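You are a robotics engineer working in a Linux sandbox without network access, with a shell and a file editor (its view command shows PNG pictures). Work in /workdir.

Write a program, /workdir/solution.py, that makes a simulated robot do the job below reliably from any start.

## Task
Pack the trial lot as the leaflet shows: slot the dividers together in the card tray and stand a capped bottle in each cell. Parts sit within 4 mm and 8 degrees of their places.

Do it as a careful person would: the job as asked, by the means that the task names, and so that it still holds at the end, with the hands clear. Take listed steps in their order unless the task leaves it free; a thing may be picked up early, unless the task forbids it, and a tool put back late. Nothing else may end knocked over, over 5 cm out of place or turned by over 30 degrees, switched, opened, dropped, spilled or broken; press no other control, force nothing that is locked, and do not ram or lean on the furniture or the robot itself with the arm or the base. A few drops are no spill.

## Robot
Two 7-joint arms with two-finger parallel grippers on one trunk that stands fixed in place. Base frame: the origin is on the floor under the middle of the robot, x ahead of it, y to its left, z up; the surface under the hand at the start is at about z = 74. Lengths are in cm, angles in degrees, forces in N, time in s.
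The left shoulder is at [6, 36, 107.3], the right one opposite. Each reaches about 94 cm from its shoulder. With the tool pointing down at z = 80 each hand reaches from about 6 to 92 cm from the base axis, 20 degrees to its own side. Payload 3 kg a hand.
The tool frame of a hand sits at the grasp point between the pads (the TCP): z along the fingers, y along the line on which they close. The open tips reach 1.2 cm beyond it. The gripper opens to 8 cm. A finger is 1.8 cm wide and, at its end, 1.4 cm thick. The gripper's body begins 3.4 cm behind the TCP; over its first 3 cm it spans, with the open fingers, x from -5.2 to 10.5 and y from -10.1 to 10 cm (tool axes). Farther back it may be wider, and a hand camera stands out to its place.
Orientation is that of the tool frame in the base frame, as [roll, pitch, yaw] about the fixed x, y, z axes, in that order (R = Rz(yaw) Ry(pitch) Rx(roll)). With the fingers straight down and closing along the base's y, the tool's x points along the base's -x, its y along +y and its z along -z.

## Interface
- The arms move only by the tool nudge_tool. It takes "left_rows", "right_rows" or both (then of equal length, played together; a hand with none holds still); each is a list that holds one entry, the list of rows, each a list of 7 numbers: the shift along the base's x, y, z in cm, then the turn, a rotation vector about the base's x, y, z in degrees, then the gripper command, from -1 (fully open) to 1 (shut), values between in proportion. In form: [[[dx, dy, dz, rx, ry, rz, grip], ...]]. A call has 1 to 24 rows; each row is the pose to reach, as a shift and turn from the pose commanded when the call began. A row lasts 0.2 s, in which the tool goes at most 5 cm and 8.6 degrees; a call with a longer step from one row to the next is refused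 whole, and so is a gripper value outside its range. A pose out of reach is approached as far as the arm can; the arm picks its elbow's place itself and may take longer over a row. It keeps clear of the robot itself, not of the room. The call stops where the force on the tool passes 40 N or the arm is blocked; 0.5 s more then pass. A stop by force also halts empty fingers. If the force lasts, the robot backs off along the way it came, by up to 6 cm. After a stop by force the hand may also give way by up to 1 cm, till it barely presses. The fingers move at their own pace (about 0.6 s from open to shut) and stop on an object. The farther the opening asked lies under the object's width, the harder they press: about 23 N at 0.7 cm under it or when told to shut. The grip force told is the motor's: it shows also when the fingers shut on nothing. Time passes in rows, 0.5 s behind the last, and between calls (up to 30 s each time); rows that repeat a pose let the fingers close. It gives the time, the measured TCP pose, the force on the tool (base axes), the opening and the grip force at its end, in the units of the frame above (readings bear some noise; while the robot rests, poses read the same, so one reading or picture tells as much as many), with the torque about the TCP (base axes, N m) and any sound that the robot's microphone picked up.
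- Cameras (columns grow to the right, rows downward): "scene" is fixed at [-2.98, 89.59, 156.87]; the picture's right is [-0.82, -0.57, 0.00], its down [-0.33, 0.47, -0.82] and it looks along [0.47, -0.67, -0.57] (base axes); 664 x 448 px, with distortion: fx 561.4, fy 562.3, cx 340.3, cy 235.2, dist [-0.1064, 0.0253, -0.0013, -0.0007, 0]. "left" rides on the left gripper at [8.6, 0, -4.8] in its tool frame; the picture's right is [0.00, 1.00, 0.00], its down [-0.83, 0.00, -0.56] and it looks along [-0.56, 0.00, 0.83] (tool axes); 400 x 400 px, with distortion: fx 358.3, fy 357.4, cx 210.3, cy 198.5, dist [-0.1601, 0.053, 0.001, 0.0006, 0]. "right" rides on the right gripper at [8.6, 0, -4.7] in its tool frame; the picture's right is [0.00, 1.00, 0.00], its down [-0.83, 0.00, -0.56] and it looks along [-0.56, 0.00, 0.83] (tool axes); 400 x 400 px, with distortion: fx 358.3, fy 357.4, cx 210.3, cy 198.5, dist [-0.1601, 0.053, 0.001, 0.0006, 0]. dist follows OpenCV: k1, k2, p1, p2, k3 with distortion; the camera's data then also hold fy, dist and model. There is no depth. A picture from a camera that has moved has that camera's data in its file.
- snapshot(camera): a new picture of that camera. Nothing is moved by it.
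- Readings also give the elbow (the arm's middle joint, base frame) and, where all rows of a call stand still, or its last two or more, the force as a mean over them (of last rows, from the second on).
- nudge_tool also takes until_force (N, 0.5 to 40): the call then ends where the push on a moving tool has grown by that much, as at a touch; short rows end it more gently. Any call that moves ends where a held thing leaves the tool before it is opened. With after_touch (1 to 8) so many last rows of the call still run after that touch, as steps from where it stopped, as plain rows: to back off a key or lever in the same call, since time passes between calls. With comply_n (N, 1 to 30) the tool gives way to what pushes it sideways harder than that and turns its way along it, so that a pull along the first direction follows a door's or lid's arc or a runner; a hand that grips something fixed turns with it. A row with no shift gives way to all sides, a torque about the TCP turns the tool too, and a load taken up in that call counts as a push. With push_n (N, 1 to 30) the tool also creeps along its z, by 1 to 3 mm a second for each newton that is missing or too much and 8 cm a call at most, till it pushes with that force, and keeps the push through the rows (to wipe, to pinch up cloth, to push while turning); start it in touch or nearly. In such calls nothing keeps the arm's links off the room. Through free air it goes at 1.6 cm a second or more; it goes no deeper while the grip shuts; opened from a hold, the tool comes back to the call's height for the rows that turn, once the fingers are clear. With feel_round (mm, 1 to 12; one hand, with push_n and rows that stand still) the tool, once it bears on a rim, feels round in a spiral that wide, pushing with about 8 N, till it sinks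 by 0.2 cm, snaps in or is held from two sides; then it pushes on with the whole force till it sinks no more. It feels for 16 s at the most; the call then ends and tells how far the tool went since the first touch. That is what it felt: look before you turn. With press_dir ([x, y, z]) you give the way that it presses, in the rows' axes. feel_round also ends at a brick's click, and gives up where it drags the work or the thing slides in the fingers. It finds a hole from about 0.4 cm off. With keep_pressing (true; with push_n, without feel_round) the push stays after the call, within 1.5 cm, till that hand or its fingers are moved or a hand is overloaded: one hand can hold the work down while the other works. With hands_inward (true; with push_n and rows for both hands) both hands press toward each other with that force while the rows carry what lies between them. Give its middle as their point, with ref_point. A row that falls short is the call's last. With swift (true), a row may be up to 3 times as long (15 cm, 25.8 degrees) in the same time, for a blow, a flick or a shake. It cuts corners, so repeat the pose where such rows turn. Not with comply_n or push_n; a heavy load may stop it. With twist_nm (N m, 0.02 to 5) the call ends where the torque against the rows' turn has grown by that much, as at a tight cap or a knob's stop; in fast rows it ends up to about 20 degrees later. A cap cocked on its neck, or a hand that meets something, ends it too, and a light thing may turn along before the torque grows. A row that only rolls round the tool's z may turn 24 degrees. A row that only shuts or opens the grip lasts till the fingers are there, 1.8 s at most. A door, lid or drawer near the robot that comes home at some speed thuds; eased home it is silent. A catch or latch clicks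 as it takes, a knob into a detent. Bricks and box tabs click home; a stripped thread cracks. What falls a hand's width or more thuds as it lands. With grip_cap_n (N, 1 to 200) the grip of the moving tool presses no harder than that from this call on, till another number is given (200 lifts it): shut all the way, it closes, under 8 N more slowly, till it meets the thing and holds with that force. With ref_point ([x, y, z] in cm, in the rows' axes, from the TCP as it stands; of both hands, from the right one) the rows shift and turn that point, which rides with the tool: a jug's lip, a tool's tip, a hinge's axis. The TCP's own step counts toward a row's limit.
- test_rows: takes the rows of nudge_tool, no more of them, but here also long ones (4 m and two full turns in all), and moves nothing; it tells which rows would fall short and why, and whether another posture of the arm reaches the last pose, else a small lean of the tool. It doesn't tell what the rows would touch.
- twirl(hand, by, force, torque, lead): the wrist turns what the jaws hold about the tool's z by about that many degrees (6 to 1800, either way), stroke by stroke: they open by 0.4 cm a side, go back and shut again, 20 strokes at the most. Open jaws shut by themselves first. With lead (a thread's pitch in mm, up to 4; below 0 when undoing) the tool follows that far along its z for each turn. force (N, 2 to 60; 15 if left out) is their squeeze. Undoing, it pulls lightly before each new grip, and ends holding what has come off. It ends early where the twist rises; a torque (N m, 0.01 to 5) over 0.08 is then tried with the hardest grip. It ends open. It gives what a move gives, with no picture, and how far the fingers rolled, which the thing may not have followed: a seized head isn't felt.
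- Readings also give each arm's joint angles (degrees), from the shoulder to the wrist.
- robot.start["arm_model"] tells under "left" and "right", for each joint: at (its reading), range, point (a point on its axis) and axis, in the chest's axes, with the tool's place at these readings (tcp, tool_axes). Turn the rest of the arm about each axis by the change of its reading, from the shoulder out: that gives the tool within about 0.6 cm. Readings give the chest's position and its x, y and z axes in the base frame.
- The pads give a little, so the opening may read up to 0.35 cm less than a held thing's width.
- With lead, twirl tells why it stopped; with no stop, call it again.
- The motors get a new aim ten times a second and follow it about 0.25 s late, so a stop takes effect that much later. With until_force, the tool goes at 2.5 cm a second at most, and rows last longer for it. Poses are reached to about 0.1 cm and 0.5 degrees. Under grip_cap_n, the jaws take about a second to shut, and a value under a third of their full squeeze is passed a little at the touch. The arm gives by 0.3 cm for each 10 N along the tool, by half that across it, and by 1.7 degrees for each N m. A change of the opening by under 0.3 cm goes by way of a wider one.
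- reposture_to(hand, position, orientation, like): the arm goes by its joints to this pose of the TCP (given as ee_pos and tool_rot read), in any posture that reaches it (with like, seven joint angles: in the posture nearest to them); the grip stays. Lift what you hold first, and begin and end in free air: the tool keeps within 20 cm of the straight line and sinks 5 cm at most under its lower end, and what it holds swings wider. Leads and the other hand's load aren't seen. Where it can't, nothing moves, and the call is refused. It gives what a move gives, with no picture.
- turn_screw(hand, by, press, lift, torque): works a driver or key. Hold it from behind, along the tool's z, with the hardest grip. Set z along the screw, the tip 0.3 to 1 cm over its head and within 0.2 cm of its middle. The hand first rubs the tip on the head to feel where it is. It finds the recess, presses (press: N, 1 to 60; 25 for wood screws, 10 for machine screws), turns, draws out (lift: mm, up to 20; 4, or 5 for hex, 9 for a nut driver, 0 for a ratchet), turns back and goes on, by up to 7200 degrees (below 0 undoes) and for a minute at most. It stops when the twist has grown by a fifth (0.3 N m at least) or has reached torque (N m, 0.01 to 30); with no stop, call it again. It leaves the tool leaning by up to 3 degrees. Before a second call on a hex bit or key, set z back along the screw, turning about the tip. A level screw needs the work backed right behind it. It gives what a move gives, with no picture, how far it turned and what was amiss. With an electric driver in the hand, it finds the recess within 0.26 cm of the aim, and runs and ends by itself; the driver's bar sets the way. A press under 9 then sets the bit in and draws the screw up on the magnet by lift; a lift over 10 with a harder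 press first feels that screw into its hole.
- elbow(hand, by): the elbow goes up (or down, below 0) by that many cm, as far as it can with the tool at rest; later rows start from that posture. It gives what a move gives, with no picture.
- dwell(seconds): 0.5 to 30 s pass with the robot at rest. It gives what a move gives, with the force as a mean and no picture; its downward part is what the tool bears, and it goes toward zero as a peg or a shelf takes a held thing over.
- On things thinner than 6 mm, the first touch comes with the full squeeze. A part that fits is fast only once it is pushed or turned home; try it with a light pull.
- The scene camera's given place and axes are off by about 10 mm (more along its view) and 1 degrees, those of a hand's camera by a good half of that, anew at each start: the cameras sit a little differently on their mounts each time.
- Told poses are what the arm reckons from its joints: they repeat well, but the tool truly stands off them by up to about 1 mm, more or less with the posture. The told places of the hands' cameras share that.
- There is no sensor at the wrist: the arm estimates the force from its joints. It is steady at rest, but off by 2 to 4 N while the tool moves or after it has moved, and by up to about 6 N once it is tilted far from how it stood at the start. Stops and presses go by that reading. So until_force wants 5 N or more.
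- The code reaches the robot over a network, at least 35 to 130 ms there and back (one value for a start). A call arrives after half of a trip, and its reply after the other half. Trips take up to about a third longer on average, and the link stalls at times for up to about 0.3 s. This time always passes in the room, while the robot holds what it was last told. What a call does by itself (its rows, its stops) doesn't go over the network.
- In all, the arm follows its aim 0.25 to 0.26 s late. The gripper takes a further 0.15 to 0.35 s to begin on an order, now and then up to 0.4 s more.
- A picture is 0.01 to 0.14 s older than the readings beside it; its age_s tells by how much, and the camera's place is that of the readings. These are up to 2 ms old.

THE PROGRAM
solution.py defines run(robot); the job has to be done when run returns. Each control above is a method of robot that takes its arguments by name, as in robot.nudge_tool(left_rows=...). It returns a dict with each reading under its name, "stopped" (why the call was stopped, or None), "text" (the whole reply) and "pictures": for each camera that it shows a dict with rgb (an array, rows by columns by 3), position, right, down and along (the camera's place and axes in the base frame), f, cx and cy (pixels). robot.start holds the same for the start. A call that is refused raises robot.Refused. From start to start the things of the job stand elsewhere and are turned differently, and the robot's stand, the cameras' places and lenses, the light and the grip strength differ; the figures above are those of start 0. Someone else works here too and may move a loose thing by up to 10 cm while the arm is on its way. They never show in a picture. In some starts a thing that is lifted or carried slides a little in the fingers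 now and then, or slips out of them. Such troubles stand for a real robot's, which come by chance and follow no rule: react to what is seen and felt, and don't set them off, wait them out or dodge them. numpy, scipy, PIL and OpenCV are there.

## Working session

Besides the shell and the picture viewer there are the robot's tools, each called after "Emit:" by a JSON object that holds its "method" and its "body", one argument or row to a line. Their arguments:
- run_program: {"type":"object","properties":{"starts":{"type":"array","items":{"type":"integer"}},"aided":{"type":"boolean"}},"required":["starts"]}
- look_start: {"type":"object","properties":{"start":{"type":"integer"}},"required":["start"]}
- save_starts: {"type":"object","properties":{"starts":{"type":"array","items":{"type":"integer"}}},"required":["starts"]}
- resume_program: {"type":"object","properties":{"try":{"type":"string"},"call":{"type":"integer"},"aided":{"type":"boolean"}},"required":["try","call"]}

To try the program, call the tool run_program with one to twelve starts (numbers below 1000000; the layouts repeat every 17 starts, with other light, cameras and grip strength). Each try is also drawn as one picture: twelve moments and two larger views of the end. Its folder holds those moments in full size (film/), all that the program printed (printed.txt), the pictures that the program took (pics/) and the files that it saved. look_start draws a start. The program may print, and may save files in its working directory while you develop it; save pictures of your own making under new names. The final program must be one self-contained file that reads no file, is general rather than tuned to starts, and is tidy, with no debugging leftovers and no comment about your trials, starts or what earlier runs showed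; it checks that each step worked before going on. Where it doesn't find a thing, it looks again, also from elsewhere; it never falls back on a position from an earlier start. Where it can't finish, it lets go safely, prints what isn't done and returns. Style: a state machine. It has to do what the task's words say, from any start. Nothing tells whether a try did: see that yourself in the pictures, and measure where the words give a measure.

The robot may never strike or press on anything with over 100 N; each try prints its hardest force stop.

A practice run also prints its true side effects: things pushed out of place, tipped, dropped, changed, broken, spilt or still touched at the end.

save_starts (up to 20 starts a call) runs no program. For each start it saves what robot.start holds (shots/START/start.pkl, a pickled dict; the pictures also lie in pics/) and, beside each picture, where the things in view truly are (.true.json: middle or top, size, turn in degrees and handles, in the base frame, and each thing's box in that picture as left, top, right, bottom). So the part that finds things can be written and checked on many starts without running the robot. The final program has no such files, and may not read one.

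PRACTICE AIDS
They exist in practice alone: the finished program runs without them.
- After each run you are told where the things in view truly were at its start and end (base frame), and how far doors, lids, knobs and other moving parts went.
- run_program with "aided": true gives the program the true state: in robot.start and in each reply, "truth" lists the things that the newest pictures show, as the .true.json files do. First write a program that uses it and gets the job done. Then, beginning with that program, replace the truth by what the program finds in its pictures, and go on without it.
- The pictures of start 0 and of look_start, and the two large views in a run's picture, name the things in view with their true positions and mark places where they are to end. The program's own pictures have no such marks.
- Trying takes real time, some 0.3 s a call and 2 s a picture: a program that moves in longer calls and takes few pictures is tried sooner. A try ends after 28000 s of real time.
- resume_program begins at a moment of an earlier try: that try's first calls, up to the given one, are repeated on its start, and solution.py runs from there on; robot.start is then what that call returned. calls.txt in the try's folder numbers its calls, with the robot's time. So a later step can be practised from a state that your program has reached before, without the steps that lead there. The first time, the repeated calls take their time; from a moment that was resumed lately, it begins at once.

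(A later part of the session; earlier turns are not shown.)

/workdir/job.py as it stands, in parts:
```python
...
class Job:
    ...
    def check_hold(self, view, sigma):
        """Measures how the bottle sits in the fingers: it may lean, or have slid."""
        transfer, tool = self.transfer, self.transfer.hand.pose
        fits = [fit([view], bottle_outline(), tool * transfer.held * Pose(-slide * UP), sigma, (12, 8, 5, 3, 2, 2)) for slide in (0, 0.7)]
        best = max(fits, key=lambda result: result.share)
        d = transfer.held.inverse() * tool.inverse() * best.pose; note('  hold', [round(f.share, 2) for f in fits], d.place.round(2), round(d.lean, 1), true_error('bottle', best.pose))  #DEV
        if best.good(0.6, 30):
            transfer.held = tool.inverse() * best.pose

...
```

```bash
cd /workdir && ls runs/008_start1 | head; grep -v "pic \|STATE" runs/008_start1/log.txt | cut -c1-260 | head -120
```

```text
calls.txt
film
film.png
log.txt
pics
printed.txt
solution.py
tape.pkl
  42.1 leaflet 589 [[86.9, -7.7, 74.0], [100.6, 36.3, 101.0]] heaps [[63.0, 12.0], [58.0, 40.0], [127.0, 27.0]]
  47.6 tray guess right 0.94 [62.6 11.8 80.6]
  72.5 calibrated right 7 0.95 [-0.16  0.2   0.28] [-0.03 -0.12 -0.04] <err [-0.02  0.06 -0.  ] 0.0>
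  85.6 tray guess left 0.95 [63.  11.9 79.4]
 109.8 calibrated left 7 0.92 [-0.24  0.18 -0.45] [ 0.07 -0.37 -0.16] <err [ 0.05  0.02 -0.  ] 0.1>
 109.8     test_rows left hand would fall short: row 3, 4 (row 3: joint 2, 7 at its end (1 is at the shoulder); short by 2.7 cm and 108.0 degrees; another posture of the arm reaches the last pose)
 109.8     test_rows left hand would fall short: row 4 (row 4: joint 2, 7 at its end (1 is at the shoulder); short by 2.1 cm and 87.0 degrees; another posture of the arm reaches the last pose)
 109.8     test_rows left hand would fall short: row 3, 4, 5 (row 3: joint 2, 7 at its end (1 is at the shoulder); short by 2.5 cm and 119.0 degrees; another posture of the arm reaches the last pose)
 109.8     test_rows left hand would fall short: row 3 (row 3: joint 2, 7 at its end (1 is at the shoulder); short by 3.7 cm and 124.0 degrees; another posture of the arm reaches the last pose)
 109.8     test_rows left hand would fall short: row 3, 4 (row 3: joint 2, 7 at its end (1 is at the shoulder); short by 2.8 cm and 105.0 degrees; another posture of the arm reaches the last pose)
 109.8     test_rows left hand would fall short: row 4 (row 4: joint 2, 7 at its end (1 is at the shoulder); short by 2.1 cm and 84.0 degrees; another posture of the arm reaches the last pose)
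 109.8     test_rows left hand would fall short: row 3, 4, 5 (row 3: joint 2, 7 at its end (1 is at the shoulder); short by 2.6 cm and 117.0 degrees; another posture of the arm reaches the last pose)
 109.8     test_rows left hand would fall short: row 3 (row 3: joint 2, 7 at its end (1 is at the shoulder); short by 4.1 cm and 122.0 degrees; another posture of the arm reaches the last pose)
 109.8     test_rows left hand would fall short: row 3 (row 3: joint 2, 7 at its end (1 is at the shoulder); short by 5.8 cm and 117.0 degrees; another posture of the arm reaches the last pose)
 109.8     test_rows left hand would fall short: row 3 (row 3: joint 2, 7 at its end (1 is at the shoulder); short by 2.7 cm and 94.0 degrees; another posture of the arm reaches the last pose)
 109.8     test_rows left hand would fall short: row 3 (row 3: joint 2, 7 at its end (1 is at the shoulder); short by 1.3 cm and 76.0 degrees; another posture of the arm reaches the last pose)
 109.8     test_rows left hand would fall short: row 3 (row 3: joint 7 at its end (1 is at the shoulder); short by 1.8 cm and 95.0 degrees; another posture of the arm reaches the last pose)
 109.8     test_rows left hand would fall short: row 3 (row 3: joint 7 at its end (1 is at the shoulder); short by 3.0 cm and 106.0 degrees; another posture of the arm reaches the last pose)
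 109.8     test_rows left hand would fall short: row 3 (row 3: joint 7 at its end (1 is at the shoulder); short by 6.1 cm and 122.0 degrees; another posture of the arm reaches the last pose)
 151.3 stand 0.3 0.13 [95.04 -1.01 80.54] -199.1
 151.3 stand 0.29 0.12 [97.75 -3.54 80.62] -220.1
 164.1 stand 0.22 0.09 [84.59  0.49 80.54] -3.4
 164.1 stand 0.18 0.06 [83.6  -2.53 80.55] -265.2
 213.8 stand 0.98 0.98 [57.9  38.9  80.62] -80.0
 213.8   divider [-0.  -7.2  0. ] <err [0.01 0.05 0.02] -0.0>
 213.8   divider [-0.  -3.6  0. ] <err [-0.04 -0.02  0.02] -0.0>
 213.8   divider [-0.01 -0.    0.  ] <err [-0.01  0.    0.02] -0.0>
 213.8   divider [0.  3.6 0. ] <err [-0.06  0.02  0.02] -0.0>
 213.8   divider [-0.   7.2  0. ] <err [-0.01  0.05  0.02] -0.0>
 213.8 leaflet 570 [[89.6, -8.5, 74.0], [103.2, 33.9, 101.0]] bottles 12 [([48.0, 18.0], 2), ([47.0, -4.0], 0), ([53.0, -15.0], 0), ([62.0, -12.0], 0), ([81.0, -15.0], 0), ([74.0, -7.0], 2), ([80.0, 5.0], 0), ([86.0, -24.0], 0), ([51.0, -35.0], 0), ([68.0, -37
 213.8 PLAN 0 left long seat 0 [ 61.4  39.5  79.7 -80.    0. ] [ 65.6  11.4  79.4 -89.9   0. ]
 221.3   sight [0.03 0.01 0.  ] 0.0 <err [-0.03  0.02  0.02] -0.1>
 223.3   sight [-0.01 -0.03  0.  ] 0.0 <err [-0.03 -0.    0.02] -0.0>
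 227.5   gripped 0.28 [-0.   -0.   -0.05 -0.14  0.1 ]
 233.9 fit_tray 0.94 223 [0.01 0.03] -0.05 <err [ 0.02  0.03 -0.  ] 0.0>
 235.9   entry [-0.07  0.02  8.05  0.05 -0.1 ] <err [-0.03  0.05 -0.  ] 0.1>
 240.9     TEXT left [ 65.6  11.4  79.5 -89.9   0. ] [-1.5, -1.5, 1.8] 0.26 ["stopped in row 22 (left hand): the force on the tool changed by as much as was asked; the commanded pose now lies on the row's line, as far "]
 240.9   lowered 0.22 [ 0.05  0.02  0.06  0.05 -0.1 ]
 247.1 fit_tray 0.99 421 [ 0.   -0.03] 0.15 <err [-0.05  0.03 -0.  ] 0.2>
 247.1   sitting [np.float32(0.94), np.float32(0.94), np.float32(0.37)] 182 [ 0.03 -0.03  0.06] 0.1 0.0 <true [-0.03  0.    0.05] tilt 0>
 247.1 PLAN 1 left long seat 8 [ 65.   40.1  79.7 -80.    8. ] [ 60.3  11.4  79.4 -89.8   8. ]
 251.9   sight [0.03 0.01 0.  ] 0.0 <err [0.02 0.05 0.02] -0.1>
 253.7   sight [-0.02 -0.01  0.  ] 0.0 <err [0.   0.04 0.02] -0.0>
 257.6   gripped 0.26 [-0.01 -0.01  0.    0.3   0.3 ]
 264.1 fit_tray 0.94 245 [ 0.02 -0.  ] -0.04 <err [-0.05  0.05 -0.  ] 0.2>
 266.0   entry [ 0.01 -0.03  7.97  0.04 -0.2 ] <err [0.03 0.   0.02] 0.2>
 271.2     TEXT left [ 60.3  11.4  79.6 -89.8   8.2] [-0.2, 0.1, 0.7] 0.26 ["stopped in row 22 (left hand): the force on the tool changed by as much as was asked; the commanded pose now lies on the row's line, as far "]
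 271.2   lowered 0.25 [ 0.02 -0.03  0.1   0.04 -0.1 ]
 277.1 fit_tray 0.95 359 [ 0.03 -0.04] 0.09 <err [-0.01  0.09 -0.  ] 0.2>
 277.1   sitting [np.float32(0.93), np.float32(0.93), np.float32(0.93)] 179 [-0.03  0.03  0.1 ] 0.1 0.0 <true [-0.07  0.    0.05] tilt 0>
 277.1 PLAN 2 left short seat 0 [ 57.9  38.9  79.7 -80.    0. ] [63.  16.7 79.4  0.2  0. ]
 281.9   sight [ 0.06 -0.    0.  ] 0.0 <err [0.06 0.   0.02] 0.1>
 283.9   sight [-0.01  0.02  0.  ] 0.0 <err [0.05 0.03 0.02] 0.1>
 287.8   gripped 0.24 [ 0.   -0.    0.01  0.16 -0.1 ]
 294.7 fit_tray 0.93 296 [-0.04  0.03] 0.03 <err [-0.03  0.05 -0.  ] 0.3>
 296.7   entry [-0.02 -0.01  7.95  0.33  0.1 ] <err [ 0.02 -0.01 -0.  ] -0.4>
 301.8     TEXT left [63.  16.6 79.5  0.3 -0.2] [-0.7, -1.4, 1.6] 0.24 ["stopped in row 22 (left hand): the force on the tool changed by as much as was asked; the commanded pose now lies on the row's line, as far "]
 301.8   lowered 0.22 [ 0.03 -0.05  0.07  0.03 -0.1 ]
 307.7 fit_tray 0.97 600 [-0.01 -0.02] -0.0 <err [-0.01  0.04 -0.  ] 0.3>
 307.7   sitting [np.float32(0.99), np.float32(0.99), np.float32(0.45)] 155 [-0.    0.03  0.01] 0.1 0.2 <true [0.   0.05 0.05] tilt 0>
 307.7 PLAN 3 left short seat 0 [ 54.4  38.3  79.7 -80.    0. ] [63.  11.4 79.4  0.3  0. ]
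 313.4   sight [0.05 0.02 0.  ] 0.0 <err [ 0.   -0.01  0.02] 0.3>
 315.3   sight [0.02 0.01 0.  ] 0.0 <err [ 0.03 -0.    0.02] 0.2>
 319.7   gripped 0.24 [-0.01  0.03 -0.03  0.13  0.1 ]
 326.6 fit_tray 0.97 444 [-0.01 -0.  ] -0.0 <err [-0.01  0.03 -0.  ] 0.3>
 328.6   entry [ 0.05 -0.04  8.05 -0.17  0.1 ] <err [-0.06 -0.01 -0.  ] 0.1>
 333.8   lowered 0.21 [-0.02 -0.02  0.06  0.33  0.  ]
 340.3 fit_tray 0.97 892 [-0.01  0.  ] 0.02 <err [-0.01  0.02 -0.  ] 0.3>
 340.3   sitting [np.float32(0.99), np.float32(0.99), np.float32(0.45)] 157 [0.02 0.02 0.04] 0.0 0.6 <true [0.   0.   0.05] tilt 0>
 340.3 PLAN 4 left short seat 0 [ 50.8  37.7  79.7 -80.    0. ] [63.   6.2 79.4  0.3  0. ]
 345.6   sight [0.06 0.   0.  ] 0.0 <err [-0.03  0.05  0.02] 0.4>
 347.5   sight [ 0.02 -0.01  0.  ] 0.0 <err [-0.02  0.05  0.02] 0.4>
 351.5   gripped 0.24 [ 0.01 -0.03  0.01  0.03  0.1 ]
 358.5 fit_tray 0.97 383 [ 0.05 -0.  ] 0.14 <err [-0.01  0.07 -0.  ] 0.4>
 360.3   entry [ 0.02  0.01  8.02 -0.12  0.1 ] <err [-0.06  0.03 -0.03] 0.3>
 365.4     TEXT left [63.1  6.2 79.5  0.3  0.2] [-0.3, 0.9, -0.4] 0.24 ["stopped in row 22 (left hand): the force on the tool changed by as much as was asked; the commanded pose now lies on the row's line, as far "]
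 365.4   lowered 0.2 [ 0.05 -0.    0.05 -0.12  0.1 ]
 370.9 fit_tray 0.97 1013 [-0.05 -0.05] 0.07 <err [ 0.04  0.02 -0.  ] 0.5>
 370.9   sitting [np.float32(0.98), np.float32(0.98), np.float32(0.45)] 154 [ 0.03 -0.06  0.1 ] 0.1 -0.1 <true [0.1  0.05 0.05] tilt 0>
 370.9 PLAN 5 left bottle seat 0 [ 47.5  -3.8  82.1 -67.    0. ] [ 68.2  19.3  82.7 -44.5  -0. ]
 376.6   sight [ 0.04  0.   -0.04] 0.1 <err [ 0.    0.09 -0.05] tilt 0>
 378.8   sight [-0.01  0.03  0.05] 0.2 <err [-0.01  0.12  0.  ] tilt 0>
 383.0   gripped 4.01 [-0.03 -0.05 -0.03 -0.19 -0.3 ]
 385.6   hold [np.float32(1.0), np.float32(0.64)] [-0.11  0.09  0.2 ] 0.5 <err [-0.05  0.23  0.13] tilt 1>
 389.4   hold [np.float32(0.65), np.float32(0.62)] [0.01 0.   0.  ] 0.0 <err [-0.03  0.17  0.13] tilt 0>
 389.4 fit_tray 0.98 434 [0.01 0.02] -0.01 <err [ 0.02  0.03 -0.  ] 0.5>
 391.0   entry [-0.01 -0.03  8.04  0.22 -0.09] <err [-0.08  0.13  0.14] tilt 0>
 396.2     TEXT left [ 68.3  19.2  82.6 -44.4  -0.1] [-1.7, -1.2, 1.1] 4.01 ["stopped in row 22 (left hand): the force on the tool changed by as much as was asked; the commanded pose now lies on the row's line, as far "]
 396.2   lowered 0.29 [ 0.02  0.01  0.14  0.12 -0.19]
 400.0 fit_tray 0.97 458 [-0.03 -0.01] -0.12 <err [ 0.03  0.   -0.  ] 0.4>
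 400.0   sitting [np.float32(1.0), np.float32(1.0), np.float32(0.45)] 60 [-0.06 -0.01  0.03] 0.0 0.0 <true [ 0.04 -0.07 -0.  ] tilt 0>
 404.4 PLAN 6 right bottle seat -8 [ 85.6 -23.8  82.1  22.9  -8. ] [68.3 14.1 82.7 45.4 -8. ]
 409.9   sight [-0.01  0.01 -0.05] 0.2 <err [-0.09  0.01 -0.07] tilt 0>
 411.9   sight [-0.03  0.01  0.06] 0.3 <err [-0.12  0.02 -0.01] tilt 0>
 416.1   gripped 3.98 [ 0.01 -0.    0.01  0.39 -0.  ]
 418.8   hold [np.float32(0.97), np.float32(0.65)] [-0.15  0.1   0.19] 0.8 <err [-0.31  0.02  0.17] tilt 0>
 423.2   hold [np.float32(0.72), np.float32(0.37)] [0.   0.   0.08] 0.1 <err [-0.32 -0.12  0.17] tilt 1>
 423.2 fit_tray 0.97 238 [0.08 0.11] -0.14 <err [-0.08  0.08 -0.  ] 0.2>
 424.7   entry [-0.01  0.01  8.    0.37  0.18] <err [-0.24 -0.08  0.2 ] tilt 1>
 429.9     TEXT right [68.5 14.2 82.7 45.2 -7.3] [-1.4, -0.5, 1.8] 3.98 ["stopped in row 22 (right hand): the force on the tool changed by as much as was asked; the commanded pose now lies on the row's line, as far"]
 431.1   lowered 0.36 [ 0.05 -0.03  0.21 -0.01 -0.22]
 435.2 fit_tray 0.99 300 [ 0.03 -0.11] -0.21 <err [-0.16  0.01 -0.  ] 0.0>
 435.2   sitting [np.float32(1.0), np.float32(1.0), np.float32(0.47)] 60 [ 0.04 -0.04 -0.01] 0.0 0.0 <true [ 0.04  0.07 -0.  ] tilt 0>
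 435.2 PLAN 7 right bottle seat 0 [ 80.5 -15.1  82.   45.    0. ] [68.3  8.9 82.7 45.   0.1]
 440.0   sight [-0.04  0.01 -0.01] 0.1 <err [ 7.37  8.21 -0.06] tilt 0>
 441.9   sight [-0.01 -0.02  0.07] 0.3 <err [7.37 8.19 0.01] tilt 0>
 445.9   gripped 3.98 [-0.02  0.   -0.06 -0.41 -0.1 ]
 448.5   hold [np.float32(0.98), np.float32(0.72)] [-0.1   0.07  0.22] 0.7 <err [ 7.27  8.16 11.73] tilt 0>
 451.9   hold [np.float32(0.71), np.float32(0.33)] [-0.  0.  0.] 0.0 <err [-0.23 -5.32 11.11] tilt 0>
 451.9 fit_tray 0.98 334 [ 0.01 -0.04] 0.02 <err [-0.13  0.02 -0.  ] 0.0>
 453.5   entry [ 0.   -0.    7.95 -0.23  0.07] <err [-0.17 -5.3   7.95] tilt 0>
 458.6     TEXT right [68.5  9.  82.6 45.3  0.8] [-0.5, -0.7, 1.1] 3.98 ["stopped in row 22 (right hand): the force on the tool changed by as much as was asked; the commanded pose now lies on the row's line, as far"]
 459.8     TEXT right [68.5  9.  82.6 45.3  0.5] [-0.5, -0.2, 1.7] 3.98 ["stopped in row 3 (right hand): the force on the tool changed by as much as was asked; the commanded pose now lies on the row's line, as far "]
 459.8   lowered 0.35 [ 0.03  0.01  0.2   0.27 -0.03]
 463.5 fit_tray 0.97 331 [ 0.01 -0.03] 0.15 <err [-0.1   0.13 -0.  ] 0.2>
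 463.5   sitting [np.float32(1.0), np.float32(1.0), np.float32(0.44)] 60 [ 0.04 -0.06  0.01] 0.0 0.0 <true [ 0.04  5.42 -0.  ] tilt 0>
 463.5 PLAN 8 right bottle seat 0 [74.4 -7.  82.2 45.2  0. ] [68.4  3.7 82.7 45.2  1.7]
 468.1   sight [-0.06  0.13  0.04] 4.4 <err [ -6.15 -11.47   0.1 ] tilt 0>
 469.9   sight [-0.01 -0.04  0.01] 4.2 <err [ -6.16 -11.5    0.11] tilt 0>
 473.9   gripped 4.02 [-0.   -0.   -0.03 -0.28  0.  ]
```

View /workdir/runs/008_start1/film.png

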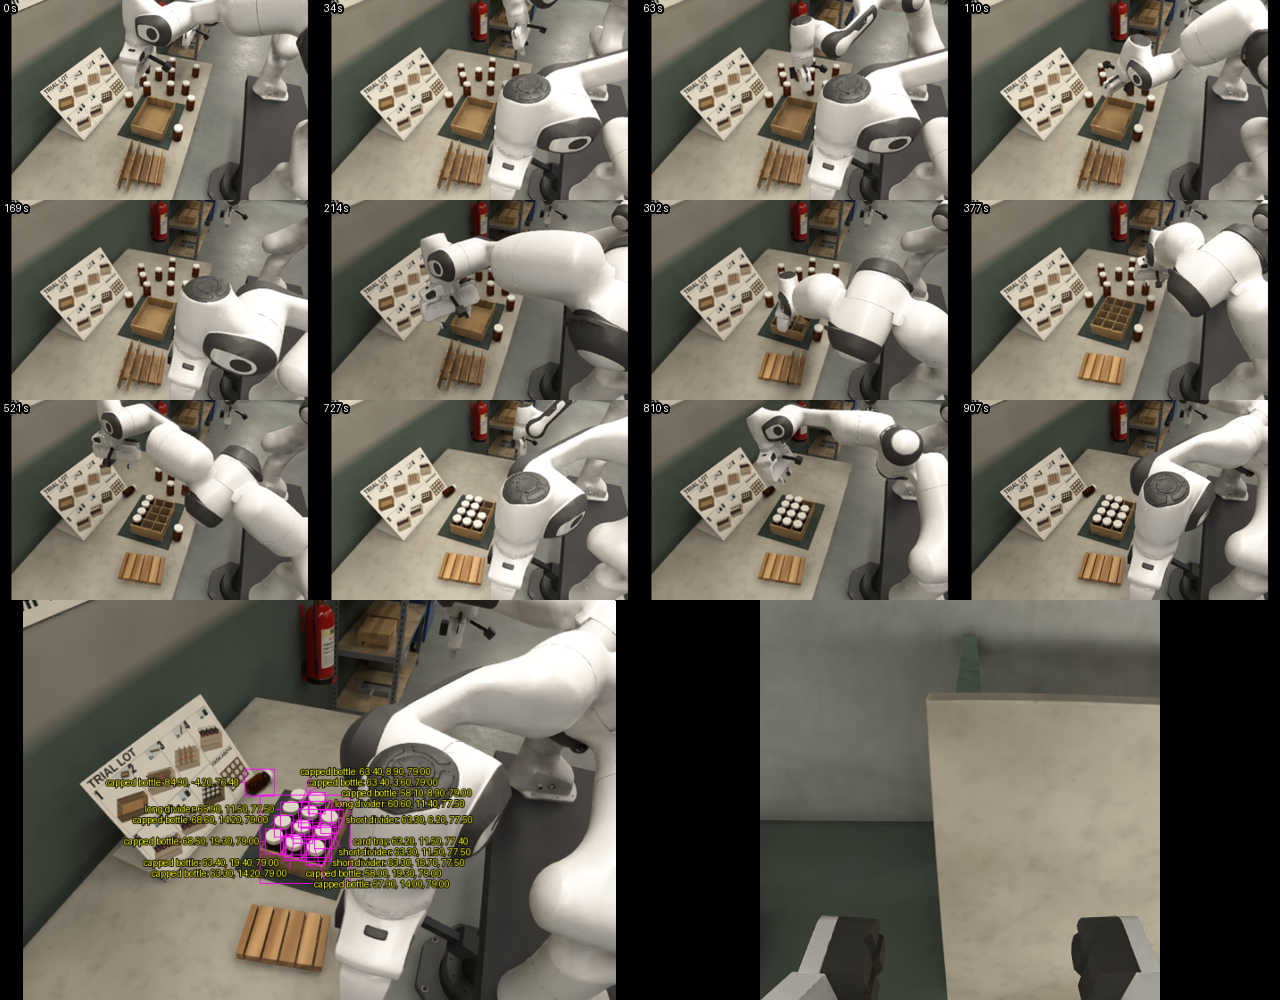

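```bash
cd /workdir && sed -i 's/\[round(f.share, 2) for f in fits\]/[round(float(f.share), 2) for f in fits]/' job.py && grep -v "pic \|STATE\|as much as was asked\|  sight\|gripped\|entry\|fit_tray 0.9" runs/008_start1/log.txt | awk '$1>460' | cut -c1-230 | head -90; grep STATE runs/008_start1/log.txt | head -12
```

```text
 463.5   sitting [np.float32(1.0), np.float32(1.0), np.float32(0.44)] 60 [ 0.04 -0.06  0.01] 0.0 0.0 <true [ 0.04  5.42 -0.  ] tilt 0>
 463.5 PLAN 8 right bottle seat 0 [74.4 -7.  82.2 45.2  0. ] [68.4  3.7 82.7 45.2  1.7]
 476.6   hold [np.float32(0.35), np.float32(0.36)] [ 0.09  0.26 -0.35] 2.2 <err [ -6.14 -11.36  11.12] tilt 0>
 479.1   hold [np.float32(0.29), np.float32(0.07)] [0.   0.   0.08] 0.0 <err [ -0.07 -10.55  10.95] tilt 0>
 486.0   lowered 0.15 [-0.02  0.05 -0.01  0.17  0.03]
 489.7 fit_tray 0.86 247 [-0.03  0.07] 0.03 <err [-0.13  0.13 -0.  ] 0.2>
 489.7   sitting [np.float32(1.0), np.float32(1.0), np.float32(0.43)] 60 [0.32 0.2  0.03] 0.0 0.0 <true [ 0.04 10.68 -0.  ] tilt 0>
 494.8 PLAN 9 left bottle seat -8 [ 80.3   4.8  82.1 -44.8  -8. ] [ 63.   19.4  82.7 -44.8  -7.9]
 509.7     TEXT left [ 80.5   4.8  93.2 -44.8  -8. ] [0.7, 0.3, 0.3] 3.01 ['stopped in row 10 (left hand): the held thing left the tool; the commanded pose is now the measured one']
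 509.7 SETBACK find_lost a part keeps slipping from the fingers
 526.9   sitting [np.float32(0.27), np.float32(0.24), np.float32(0.24)] 33 [ 0.34 -0.44  0.29] 0.0 0.0 <true [ 5.3  -0.07 -0.  ] tilt 0>
 526.9   sitting [np.float32(0.18), np.float32(0.23), np.float32(0.13)] 28 [-0.36 -0.35  0.98] 0.0 0.0 <true [ 5.3   0.17 -0.  ] tilt 0>
 526.9   sitting [np.float32(0.28), np.float32(0.25), np.float32(0.24)] 34 [ 0.04 -0.43 -0.  ] 0.0 0.0 <true [ 5.3   5.42 -0.  ] tilt 0>
 526.9   sitting [np.float32(0.31), np.float32(0.3), np.float32(0.17)] 37 [ 0.1  -0.41 -0.03] 0.0 0.0 <true [ 5.3  10.68 -0.  ] tilt 0>
 526.9   sitting [np.float32(0.23), np.float32(0.21), np.float32(0.21)] 28 [0.34 0.   0.3 ] 0.0 0.0 <true [-9.44 -1.07 -0.5 ] tilt 3>
 526.9   sitting [np.float32(0.13), np.float32(0.21), np.float32(0.15)] 25 [-0.43 -0.1   0.82] 0.0 0.0 <true [-9.44  4.17 -0.5 ] tilt 3>
 526.9   sitting [np.float32(0.24), np.float32(0.23), np.float32(0.21)] 29 [-0.17  0.04  0.19] 0.0 0.0 <true [10.56  5.42 -0.  ] tilt 0>
 526.9   sitting [np.float32(0.25), np.float32(0.25), np.float32(0.17)] 30 [ 0.08  0.12 -0.1 ] 0.0 0.0 <true [10.56 10.68 -0.  ] tilt 0>
 526.9 PLAN 9 left bottle seat 0 [ 48.4  18.2  82.2 -44.7   0. ] [ 63.1  19.4  82.7 -44.7   1.2]
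 542.7   hold [np.float32(0.49), np.float32(0.55)] [ 0.12  0.05 -0.2 ] 0.8 <err [ 0.07 -0.11 -0.22] tilt 3>
 545.3   hold [np.float32(0.36), np.float32(0.08)] [-0.   -0.    0.01] 0.0 <err [-0.16 -0.11 -0.04] tilt 2>
 545.3 fit_tray 0.88 386 [-0.03  0.  ] -0.01 <err [-0.02  0.05 -0.  ] 0.3>
 552.0   lowered 0.21 [-0.01 -0.09  0.04  0.31  0.03]
 555.7 fit_tray 0.88 427 [ 0.02 -0.02] 0.02 <err [-0.    0.07 -0.  ] 0.3>
 555.7   sitting [np.float32(1.0), np.float32(0.48), np.float32(0.47)] 60 [ 0.16 -0.11  0.07] 0.0 0.0 <true [ 0.1   0.12 -0.  ] tilt 0>
 559.8 PLAN 10 right bottle seat 0 [ 73.1 -23.3  82.1  45.3   0. ] [63.2 14.1 82.7 45.3  0. ]
 574.1   hold [np.float32(1.0), np.float32(0.67)] [-0.17  0.06  0.2 ] 0.5 <err [-0.22 -0.11  0.15] tilt 0>
 578.2   hold [np.float32(0.83), np.float32(0.83)] [0.   0.   0.02] 0.1 <err [-0.22 -0.07  0.23] tilt 0>
 578.2 fit_tray 0.89 310 [0.03 0.1 ] -0.02 <err [-0.11  0.1  -0.  ] 0.3>
 586.0   lowered 0.35 [ 0.04  0.06  0.19  0.2  -0.  ]
 590.2 fit_tray 0.87 316 [ 0.01 -0.03] -0.06 <err [-0.07  0.02 -0.  ] 0.2>
 590.2   sitting [np.float32(1.0), np.float32(1.0), np.float32(0.53)] 60 [ 0.11 -0.07  0.03] 0.0 0.0 <true [ 0.1   0.07 -0.  ] tilt 0>
 590.2 PLAN 11 right bottle seat 0 [ 68.3 -37.5  82.1  22.7   0. ] [63.1  8.9 82.7 45.2 -0.1]
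 605.5   hold [np.float32(0.88), np.float32(0.57)] [-0.11  0.03  0.27] 0.6 <err [-0.17 -0.02  0.2 ] tilt 1>
 610.2   hold [np.float32(0.71), np.float32(0.34)] [ 0.    0.   -0.02] 0.0 <err [-0.19 -0.08  0.12] tilt 1>
 610.2 fit_tray 0.84 305 [-0.03  0.01] -0.05 <err [-0.09 -0.01 -0.  ] 0.2>
 618.1   lowered 0.33 [0.02 0.03 0.18 0.11 0.08]
 622.3 fit_tray 0.86 318 [ 0.03 -0.01] 0.11 <err [-0.08  0.02 -0.  ] 0.3>
 622.3   sitting [np.float32(1.0), np.float32(1.0), np.float32(0.46)] 60 [ 0.03 -0.1   0.  ] 0.0 0.0 <true [ 0.2   0.03 -0.  ] tilt 0>
 622.3 PLAN 12 right bottle seat 0 [ 65.1 -25.7  82.2  45.3   0. ] [63.2  3.6 82.7 45.3  0.1]
 636.2   hold [np.float32(1.0), np.float32(0.61)] [-0.11  0.07  0.18] 0.6 <err [-0.2  -0.04  0.17] tilt 0>
 639.7   hold [np.float32(0.79), np.float32(0.38)] [-0.  0.  0.] 0.0 <err [-0.2  -0.08  0.1 ] tilt 1>
 639.7 fit_tray 0.88 257 [-0.01 -0.01] -0.12 <err [-0.07  0.01 -0.  ] 0.2>
 647.6   lowered 0.31 [ 0.06 -0.01  0.15  0.13 -0.18]
 651.5 fit_tray 0.85 254 [0.01 0.02] -0.01 <err [-0.09  0.02 -0.  ] 0.2>
 651.5   sitting [np.float32(1.0), np.float32(1.0), np.float32(0.43)] 60 [ 0.02 -0.14  0.03] 0.0 0.0 <true [ 0.2  -0.02 -0.  ] tilt 0>
 656.5 PLAN 13 left bottle seat 0 [ 61.7 -12.3  82.1 -44.8   0. ] [ 57.8  19.4  82.7 -44.8   0. ]
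 671.6   hold [np.float32(1.0), np.float32(1.0)] [-0.13  0.03  0.2 ] 0.5 <err [-0.03  0.13  0.13] tilt 0>
 675.6   hold [np.float32(0.61), np.float32(0.61)] [-0.   -0.    0.06] 0.1 <err [-0.09  0.2   0.19] tilt 0>
 675.6 fit_tray 0.71 214 [ 0.01 -0.14] 0.09 <err [ 0.05  0.03 -0.  ] 0.3>
 684.8   lowered 0.39 [ 0.05  0.04  0.23 -0.15  0.05]
 689.0 fit_tray 0.74 257 [-0.02 -0.03] -0.02 <err [ 0.08  0.01 -0.  ] 0.2>
 689.0   sitting [np.float32(1.0), np.float32(0.46), np.float32(0.41)] 60 [ 0.03 -0.01  0.07] 0.0 0.0 <true [ 0.06 -0.07 -0.  ] tilt 0>
 692.7 PLAN 14 right bottle seat 0 [ 53.3 -15.4  82.1  45.2   0. ] [58.  14.1 82.7 45.2  0.1]
 706.8   hold [np.float32(0.81), np.float32(0.58)] [ 0.13  0.09 -0.11] 0.1 <err [ 0.01  0.08 -0.1 ] tilt 0>
 710.4   hold [np.float32(0.59), np.float32(0.57)] [-0.    0.   -0.01] 0.0 <err [ 0.03  0.11 -0.13] tilt 1>
 710.4 fit_tray 0.78 207 [-0.04  0.1 ] -0.01 <err [-0.02 -0.03 -0.  ] 0.2>
 717.2   lowered 0.05 [ 0.01  0.02 -0.1  -0.02  0.28]
 721.0 fit_tray 0.79 223 [ 0.01 -0.01] 0.04 <err [-0.01 -0.02 -0.  ] 0.3>
 721.0   sitting [np.float32(1.0), np.float32(0.48), np.float32(0.47)] 60 [-0.05  0.13  0.03] 0.0 0.0 <true [-0.04 -0.12 -0.  ] tilt 0>
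 721.0 PLAN 15 right bottle seat 0 [ 51.2 -35.1  82.1  22.8   0. ] [57.9  8.8 82.7 45.3  0.2]
 735.5   hold [np.float32(1.0), np.float32(0.72)] [-0.07  0.11  0.23] 0.6 <err [-0.19  0.05  0.13] tilt 0>
 740.1   hold [np.float32(0.75), np.float32(0.75)] [-0.01 -0.    0.03] 0.0 <err [-0.16  0.01  0.21] tilt 1>
 740.1 fit_tray 0.72 198 [0.03 0.  ] -0.06 <err [-0.02  0.01 -0.  ] 0.2>
 747.8   lowered 0.36 [ 0.06  0.01  0.21 -0.3  -0.01]
 751.5 fit_tray 0.76 217 [-0.01 -0.01] -0.02 <err [-0.01  0.01 -0.  ] 0.2>
 751.5   sitting [np.float32(1.0), np.float32(1.0), np.float32(0.45)] 60 [ 0.05 -0.06  0.07] 0.0 0.0 <true [ 0.16  0.03 -0.  ] tilt 0>
 763.5   sitting [np.float32(0.23), np.float32(0.23), np.float32(0.22)] 28 [0.1  0.2  0.73] 0.0 0.0 <true [ 0.16  5.28 -0.  ] tilt 0>
 812.9   sitting [np.float32(0.23), np.float32(0.21), np.float32(0.18)] 28 [-0.09  0.28  0.24] 0.0 0.0 <true [ 0.16  5.28 -0.  ] tilt 0>
 863.3   sitting [np.float32(0.23), np.float32(0.2), np.float32(0.18)] 28 [-0.1   0.27  0.25] 0.0 0.0 <true [ 0.16  5.28 -0.  ] tilt 0>
 906.5 END real 827 cpu 31 setbacks 1 trouble no part for the next seat was found within reach
   0.0 STATE survey
  42.1 STATE calibrate
 109.8 STATE find_parts
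 139.9 STATE find_parts
 204.4 STATE find_parts
 213.8 STATE draw_tray_near
 213.8 STATE choose
 213.8 STATE approach
 223.3 STATE grasp
 230.5 STATE carry
 233.9 STATE lower
 240.9 STATE release
```

```bash
cd /workdir && grep -v "pic \|STATE\|as much as was asked\|  sight\|gripped\|entry\|fit_tray 0.9\|hold \|lowered 0\.\|sitting" runs/008_start6/log.txt | cut -c1-230 | head -70; tail -50 runs/008_start6/log.txt | cut -c1-230
```

```text
  42.2 leaflet 589 [[79.1, -3.6, 74.0], [88.9, 41.4, 101.0]] heaps [[49.0, 17.0], [61.0, 43.0], [107.0, 30.0]]
  47.9 tray guess right 0.92 [48.4 17.3 79.4]
  73.3 calibrated right 7 0.86 [ 0.31 -0.4  -0.66] [-0.03  0.01 -0.09] <err [ 0.07 -0.01 -0.  ] 0.0>
  86.2 tray guess left 0.91 [47.4 17.5 80.6]
 110.7 calibrated left 7 0.86 [0.41 0.36 0.09] [ 0.11 -0.54  0.16] <err [ 0.07 -0.01 -0.  ] -0.1>
 110.7     test_rows left hand would fall short: row 3, 4 (row 3: joint 2, 7 at its end (1 is at the shoulder); short by 3.0 cm and 108.0 degrees; another posture of the arm reaches the last pose)
 110.7     test_rows left hand would fall short: row 4 (row 4: joint 2, 7 at its end (1 is at the shoulder); short by 2.4 cm and 89.0 degrees; another posture of the arm reaches the last pose)
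 110.7     test_rows left hand would fall short: row 3, 4, 5 (row 3: joint 2, 7 at its end (1 is at the shoulder); short by 2.6 cm and 120.0 degrees; another posture of the arm reaches the last pose)
 110.7     test_rows left hand would fall short: row 3 (row 3: joint 2, 7 at its end (1 is at the shoulder); short by 4.3 cm and 125.0 degrees; another posture of the arm reaches the last pose)
 110.7     test_rows left hand would fall short: row 3, 4 (row 3: joint 2, 7 at its end (1 is at the shoulder); short by 3.0 cm and 105.0 degrees; another posture of the arm reaches the last pose)
 110.7     test_rows left hand would fall short: row 4 (row 4: joint 2, 7 at its end (1 is at the shoulder); short by 2.5 cm and 86.0 degrees; another posture of the arm reaches the last pose)
 110.7     test_rows left hand would fall short: row 3, 4, 5 (row 3: joint 2, 7 at its end (1 is at the shoulder); short by 2.6 cm and 118.0 degrees; another posture of the arm reaches the last pose)
 110.7     test_rows left hand would fall short: row 3 (row 3: joint 2, 7 at its end (1 is at the shoulder); short by 4.5 cm and 122.0 degrees; another posture of the arm reaches the last pose)
 121.8 stand 0.23 0.06 [99.04 25.08 80.56] 59.0
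 170.1 stand 0.97 0.94 [61.06 43.02 80.61] -85.8
 170.1   divider [ 0.01 -7.2   0.  ] <err [-0.02  0.09  0.01] 0.2>
 170.1   divider [ 0.01 -3.6   0.  ] <err [0.08 0.05 0.01] 0.2>
 170.1   divider [-0. -0.  0.] <err [0.06 0.02 0.01] 0.2>
 170.1   divider [-0.02  3.6   0.  ] <err [0.06 0.1  0.01] 0.1>
 170.1   divider [-0.    7.21  0.  ] <err [0.05 0.04 0.01] 0.1>
 170.1 leaflet 589 [[80.6, -3.3, 74.0], [92.0, 41.4, 101.0]] bottles 12 [([37.0, 1.0], 0), ([72.0, 7.0], 0), ([49.0, -35.0], 0), ([58.0, -38.0], 0), ([41.0, -24.0], 0), ([41.0, -32.0], 0), ([47.0, -22.0], 0), ([56.0, -25.0], 0), (
 170.1 PLAN 0 left long seat 0 [ 64.7  43.3  79.7 -85.9   0. ] [48.2 20.3 79.4 -8.1  0. ]
 190.0 fit_tray 0.79 170 [-0.06  0.  ] 0.02 <err [ 0.13 -0.02 -0.  ] -0.1>
 202.9 PLAN 1 left long seat 0 [ 68.3  43.5  79.7 -85.9   0. ] [47.6 15.1 79.4 -8.3  0. ]
 221.1 fit_tray 0.76 226 [-0.03 -0.01] 0.02 <err [ 0.04  0.01 -0.  ] -0.3>
 234.3 fit_tray 0.84 504 [-0.09 -0.05] -0.11 <err [ 0.04  0.05 -0.  ] -0.4>
 234.3 PLAN 2 left short seat 0 [ 61.1  43.   79.7 -85.8   0. ] [ 53.3  17.   79.4 -98.4   0. ]
 265.4 PLAN 3 left short seat 0 [ 57.5  42.8  79.7 -85.8   0. ] [ 48.1  17.8  79.4 -98.4   0. ]
 295.6 PLAN 4 left short seat 0 [ 53.9  42.5  79.7 -85.8   0. ] [ 43.1  18.6  79.4 -98.5   0. ]
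 312.4 fit_tray 0.89 361 [-0.04 -0.  ] -0.07 <err [ 0.11  0.02 -0.  ] -0.6>
 331.9 PLAN 5 right bottle seat 0 [ 75.  -10.   82.3  36.2   0. ] [57.  21.8 82.7 36.2  0.4]
 340.1   moved None None [ 75.13 -10.05  78.4 ]
 341.7 SETBACK find_moved a part is not where it was seen
 345.7 PLAN 5 right bottle seat 0 [ 68.1 -27.3  82.2  36.2   0. ] [57.  21.8 82.7 36.2  0.5]
 364.1 fit_tray 0.86 239 [0.06 0.04] 0.04 <err [ 0.02 -0.   -0.  ] 0.3>
 376.2 fit_tray 0.84 231 [-0.12 -0.04] -0.09 <err [ 0.04  0.02 -0.  ] 0.2>
 376.2 PLAN 6 right bottle seat 0 [ 62.4 -14.1  82.2  36.2   0. ] [51.8 22.6 82.7 36.2  0.3]
 406.7 PLAN 7 right bottle seat 0 [ 49.4 -35.4  82.1  36.3   0. ] [46.7 23.4 82.7 36.3  0.3]
 443.6 PLAN 8 left bottle seat 0 [ 36.6   0.9  82.  -54.    0. ] [ 41.5  24.3  82.7 -54.   -0.1]
 461.3 fit_tray 0.7 192 [ 0.05 -0.02] -0.23 <err [-0.01  0.02 -0.  ] -0.2>
 472.8 fit_tray 0.77 429 [-0.13  0.01] 0.0 <err [ 0.12 -0.01 -0.  ] -0.2>
 472.8 PLAN 9 left bottle seat 0 [ 72.3   6.5  82.1 -54.2   0. ] [ 56.3  16.6  82.7 -54.2   0.1]
 504.4 PLAN 10 right bottle seat 0 [ 56.1 -24.8  82.1  35.7   0. ] [51.1 17.5 82.7 35.7 -0.1]
 534.4 fit_tray 0.89 348 [-0.01  0.02] 0.01 <err [ 0.06 -0.   -0.  ] -0.2>
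 534.4 PLAN 11 right bottle seat 0 [ 47.2 -22.1  82.1  35.8   0. ] [45.9 18.3 82.7 35.8  0.3]
 553.2 fit_tray 0.86 358 [-0.02 -0.01] 0.12 <err [ 0.09  0.01 -0.  ] -0.1>
 565.0 fit_tray 0.87 362 [-0.01 -0.  ] 0.03 <err [ 0.1   0.01 -0.  ] -0.0>
 565.0 PLAN 12 right bottle seat 0 [ 40.6 -23.6  82.1  36.    0. ] [40.7 19.1 82.7 36.   0.2]
 584.1 fit_tray 0.77 272 [-0.04  0.01] -0.05 <err [ 0.13 -0.01 -0.  ] -0.1>
 594.6 fit_tray 0.79 285 [ 0.03 -0.01] -0.01 <err [ 0.11  0.01 -0.  ] -0.1>
 599.9 PLAN 13 left bottle seat 0 [ 71.8  -1.8  82.1 -54.1   0. ] [ 55.4  11.5  82.7 -54.1   0. ]
 635.9 PLAN 14 right bottle seat 0 [ 57.8 -37.9  82.1  36.2   0. ] [50.3 12.3 82.7 36.2 -0. ]
 654.2 fit_tray 0.83 221 [ 0.02 -0.01] -0.25 <err [ 0.14  0.01 -0.  ] -0.0>
 665.8 fit_tray 0.81 223 [ 0.   -0.02] 0.02 <err [ 0.04  0.03 -0.  ] -0.0>
 665.8 PLAN 15 right bottle seat 0 [ 45.8 -11.8  82.2  36.    0. ] [45.1 13.1 82.7 36.   0.1]
 682.5 fit_tray 0.6 161 [-0.02  0.04] 0.05 <err [ 0.05 -0.01 -0.  ] 0.0>
 694.1 fit_tray 0.63 177 [ 0.01 -0.02] -0.02 <err [ 0.04  0.01 -0.  ] -0.0>
 694.1 PLAN 16 right bottle seat 0 [ 40.6 -32.1  82.1  36.    0. ] [39.9 13.9 82.7 36.   0.2]
 713.4 fit_tray 0.57 130 [0.11 0.01] 0.01 <err [-0.07  0.02 -0.  ] 0.0>
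 725.0 fit_tray 0.57 135 [ 0.01 -0.02] -0.0 <err [-0.07  0.03 -0.  ] -0.0>
 736.2 fit_tray 0.87 832 [-0.16 -0.02] 0.05 <err [ 0.09  0.03 -0.  ] 0.1>
 736.2 SETBACK choose a bottle does not sit right
 736.2 PLAN 11 left bottle seat 0 [ 46.1  18.4  83.1 -53.9   0. ] [ 46.   18.3  82.7 -53.9   0. ]
 740.3   moved 4.0 None [46.15 18.43 79.38]
 741.7 SETBACK find_moved a part is not where it was seen
 745.7 PLAN 11 left bottle seat 0 [ 55.4  11.5  83.  -53.9   0. ] [ 46.   18.3  82.7 -53.9   0. ]
 760.9 fit_tray 0.71 141 [-0.03  0.02] 0.12 <err [ 0.11  0.   -0.  ] 0.2>
 764.7   lowered 9.09 [ 0.06 -0.08  8.94 -0.07 -0.26]
 767.8 fit_tray 0.73 149 [-0.01  0.01] 0.04 <err [ 0.12 -0.01 -0.  ] 0.2>
 771.6   lowered 9.08 [ 0.08 -0.03  8.93 -0.11 -0.38]
 843.1     TEXT left [ 46.2  18.1  91.6 -54.1   0.1] [0.2, 0.8, 4.6] 3.94 ["stopped in row 2 (left hand): the force on the tool changed by as much as was asked; the commanded pose now lies on the row's line, as far a"]
 844.2     TEXT left [ 46.2  18.1  91.6 -54.1   0. ] [0.9, 0.2, 3.2] 3.94 ["stopped in row 2 (left hand): the force on the tool changed by as much as was asked; the commanded pose now lies on the row's line, as far a"]
 844.2   lowered 9.05 [ 0.07 -0.13  8.9  -0.02 -0.04]
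 845.6 STATE carry
 847.3     pic 150
 847.3   hold [np.float32(0.81), np.float32(0.81)] [-0.01  0.    0.05] 0.1 <err [-0.27  0.08 10.81] tilt 0>
 847.3 fit_tray 0.81 163 [-0.04  0.02] 0.01 <err [ 0.07  0.06 -0.  ] -0.1>
 847.3 STATE lower
 848.9   entry [ 0.23 -0.1   8.89 -0.13 -0.09] <err [-0.18  0.    8.89] tilt 1>
 850.0     TEXT left [ 46.1  18.2  91.6 -54.2  -0.4] [-0.5, -0.5, 5.0] 3.94 ["stopped in row 2 (left hand): the force on the tool changed by as much as was asked; the commanded pose now lies on the row's line, as far a"]
 851.1     TEXT left [ 46.1  18.2  91.6 -54.2  -0.4] [-0.3, 0.2, 3.7] 3.94 ["stopped in row 2 (left hand): the force on the tool changed by as much as was asked; the commanded pose now lies on the row's line, as far a"]
 851.1   lowered 9.09 [ 0.13 -0.03  8.94 -0.13 -0.39]
 852.5 STATE carry
 854.2     pic 151
 854.2   hold [np.float32(0.8), np.float32(0.8)] [-0.01  0.   -0.  ] 0.1 <err [-0.28  0.08 10.83] tilt 0>
 854.2 fit_tray 0.8 160 [-0.04  0.03] 0.06 <err [ 0.11  0.03 -0.  ] -0.0>
 854.2 STATE lower
 855.8   entry [ 0.14 -0.07  8.91  0.31 -0.16] <err [0.05 0.02 8.91] tilt 1>
 856.9     TEXT left [ 46.5  18.1  91.7 -53.7  -0.5] [-0.3, 0.1, 4.7] 3.94 ["stopped in row 2 (left hand): the force on the tool changed by as much as was asked; the commanded pose now lies on the row's line, as far a"]
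 858.0     TEXT left [ 46.5  18.1  91.7 -53.7  -0.7] [0.1, 0.9, 3.6] 3.94 ["stopped in row 2 (left hand): the force on the tool changed by as much as was asked; the commanded pose now lies on the row's line, as far a"]
 858.0   lowered 9.11 [ 0.09 -0.07  8.96  0.31 -0.56]
 859.4 STATE carry
 861.0     pic 152
 861.0   hold [np.float32(0.77), np.float32(0.79)] [-0.01 -0.   -0.03] 0.1 <err [-0.18  0.18 10.8 ] tilt 0>
 861.0 fit_tray 0.84 169 [-0.01  0.01] -0.0 <err [ 0.12  0.02 -0.  ] -0.0>
 861.0 STATE lower
 862.6   entry [ 0.09 -0.08  8.89 -0.09  0.01] <err [-0.22 -0.19  8.89] tilt 1>
 863.7     TEXT left [ 46.2  17.8  91.7 -54.2  -0.3] [-0.2, 0.9, 3.3] 3.94 ["stopped in row 2 (left hand): the force on the tool changed by as much as was asked; the commanded pose now lies on the row's line, as far a"]
 864.9     TEXT left [ 46.3  17.8  91.7 -54.1  -0.3] [0.2, 0.9, 3.2] 3.94 ["stopped in row 2 (left hand): the force on the tool changed by as much as was asked; the commanded pose now lies on the row's line, as far a"]
 864.9   lowered 9.09 [ 0.11 -0.1   8.94 -0.09 -0.09]
 866.3 STATE carry
 867.9     pic 153
 867.9   hold [np.float32(0.85), np.float32(0.85)] [-0.01  0.    0.  ] 0.1 <err [-0.18  0.11 10.8 ] tilt 0>
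 867.9 fit_tray 0.85 166 [-0.03  0.01] 0.07 <err [ 0.04  0.01 -0.  ] 0.1>
 867.9 STATE lower
 869.5   entry [ 0.19 -0.08  8.86  0.25  0.18] <err [-0.04  0.29  8.86] tilt 1>
 870.7     TEXT left [ 46.4  18.3  91.6 -53.7  -0.3] [0.0, 0.1, 3.8] 3.94 ["stopped in row 2 (left hand): the force on the tool changed by as much as was asked; the commanded pose now lies on the row's line, as far a"]
 871.8     TEXT left [ 46.4  18.4  91.7 -53.7  -0.4] [-0.2, 0.6, 3.3] 3.94 ["stopped in row 2 (left hand): the force on the tool changed by as much as was asked; the commanded pose now lies on the row's line, as far a"]
 871.8   lowered 9.08 [ 0.15 -0.05  8.92  0.25 -0.12]
 873.2 SETBACK put_back a part does not go into its place
 873.2 STATE put_back
 877.1   entry [-0.08 -0.1   6.54  0.02 -0.13] <err [ 4.46 -0.74  6.7 ] tilt 0>
 878.7     TEXT left [ 55.2  11.4  88.6 -54.    0.7] [0.1, 0.3, 0.5] 3.94 ["stopped in row 5 (left hand): the force on the tool changed by as much as was asked; the commanded pose now lies on the row's line, as far a"]
 879.8     TEXT left [ 55.2  11.4  88.6 -54.    0.8] [0.1, -0.1, 0.5] 3.94 ["stopped in row 3 (left hand): the force on the tool changed by as much as was asked; the commanded pose now lies on the row's line, as far a"]
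 879.8   lowered 5.88 [ 0.05 -0.08  5.72  0.02 -0.13]
 881.7 SETBACK put_back a part does not go into its place
 881.7 STATE finish
 885.4     TEXT left [ 55.2  11.4  88.6 -54.1   1.1] [0.3, 0.5, 0.7] 3.94 ["stopped in row 15 (left hand): the force on the tool changed by as much as was asked; the commanded pose now lies on the row's line, as far "]
 886.6     TEXT left [ 55.2  11.4  88.6 -54.1   1.2] [0.2, 0.1, 1.1] 3.94 ["stopped in row 3 (left hand): the force on the tool changed by as much as was asked; the commanded pose now lies on the row's line, as far a"]
 892.2 END real 877 cpu 22 setbacks 6 trouble a part could be neither seated nor put back
```

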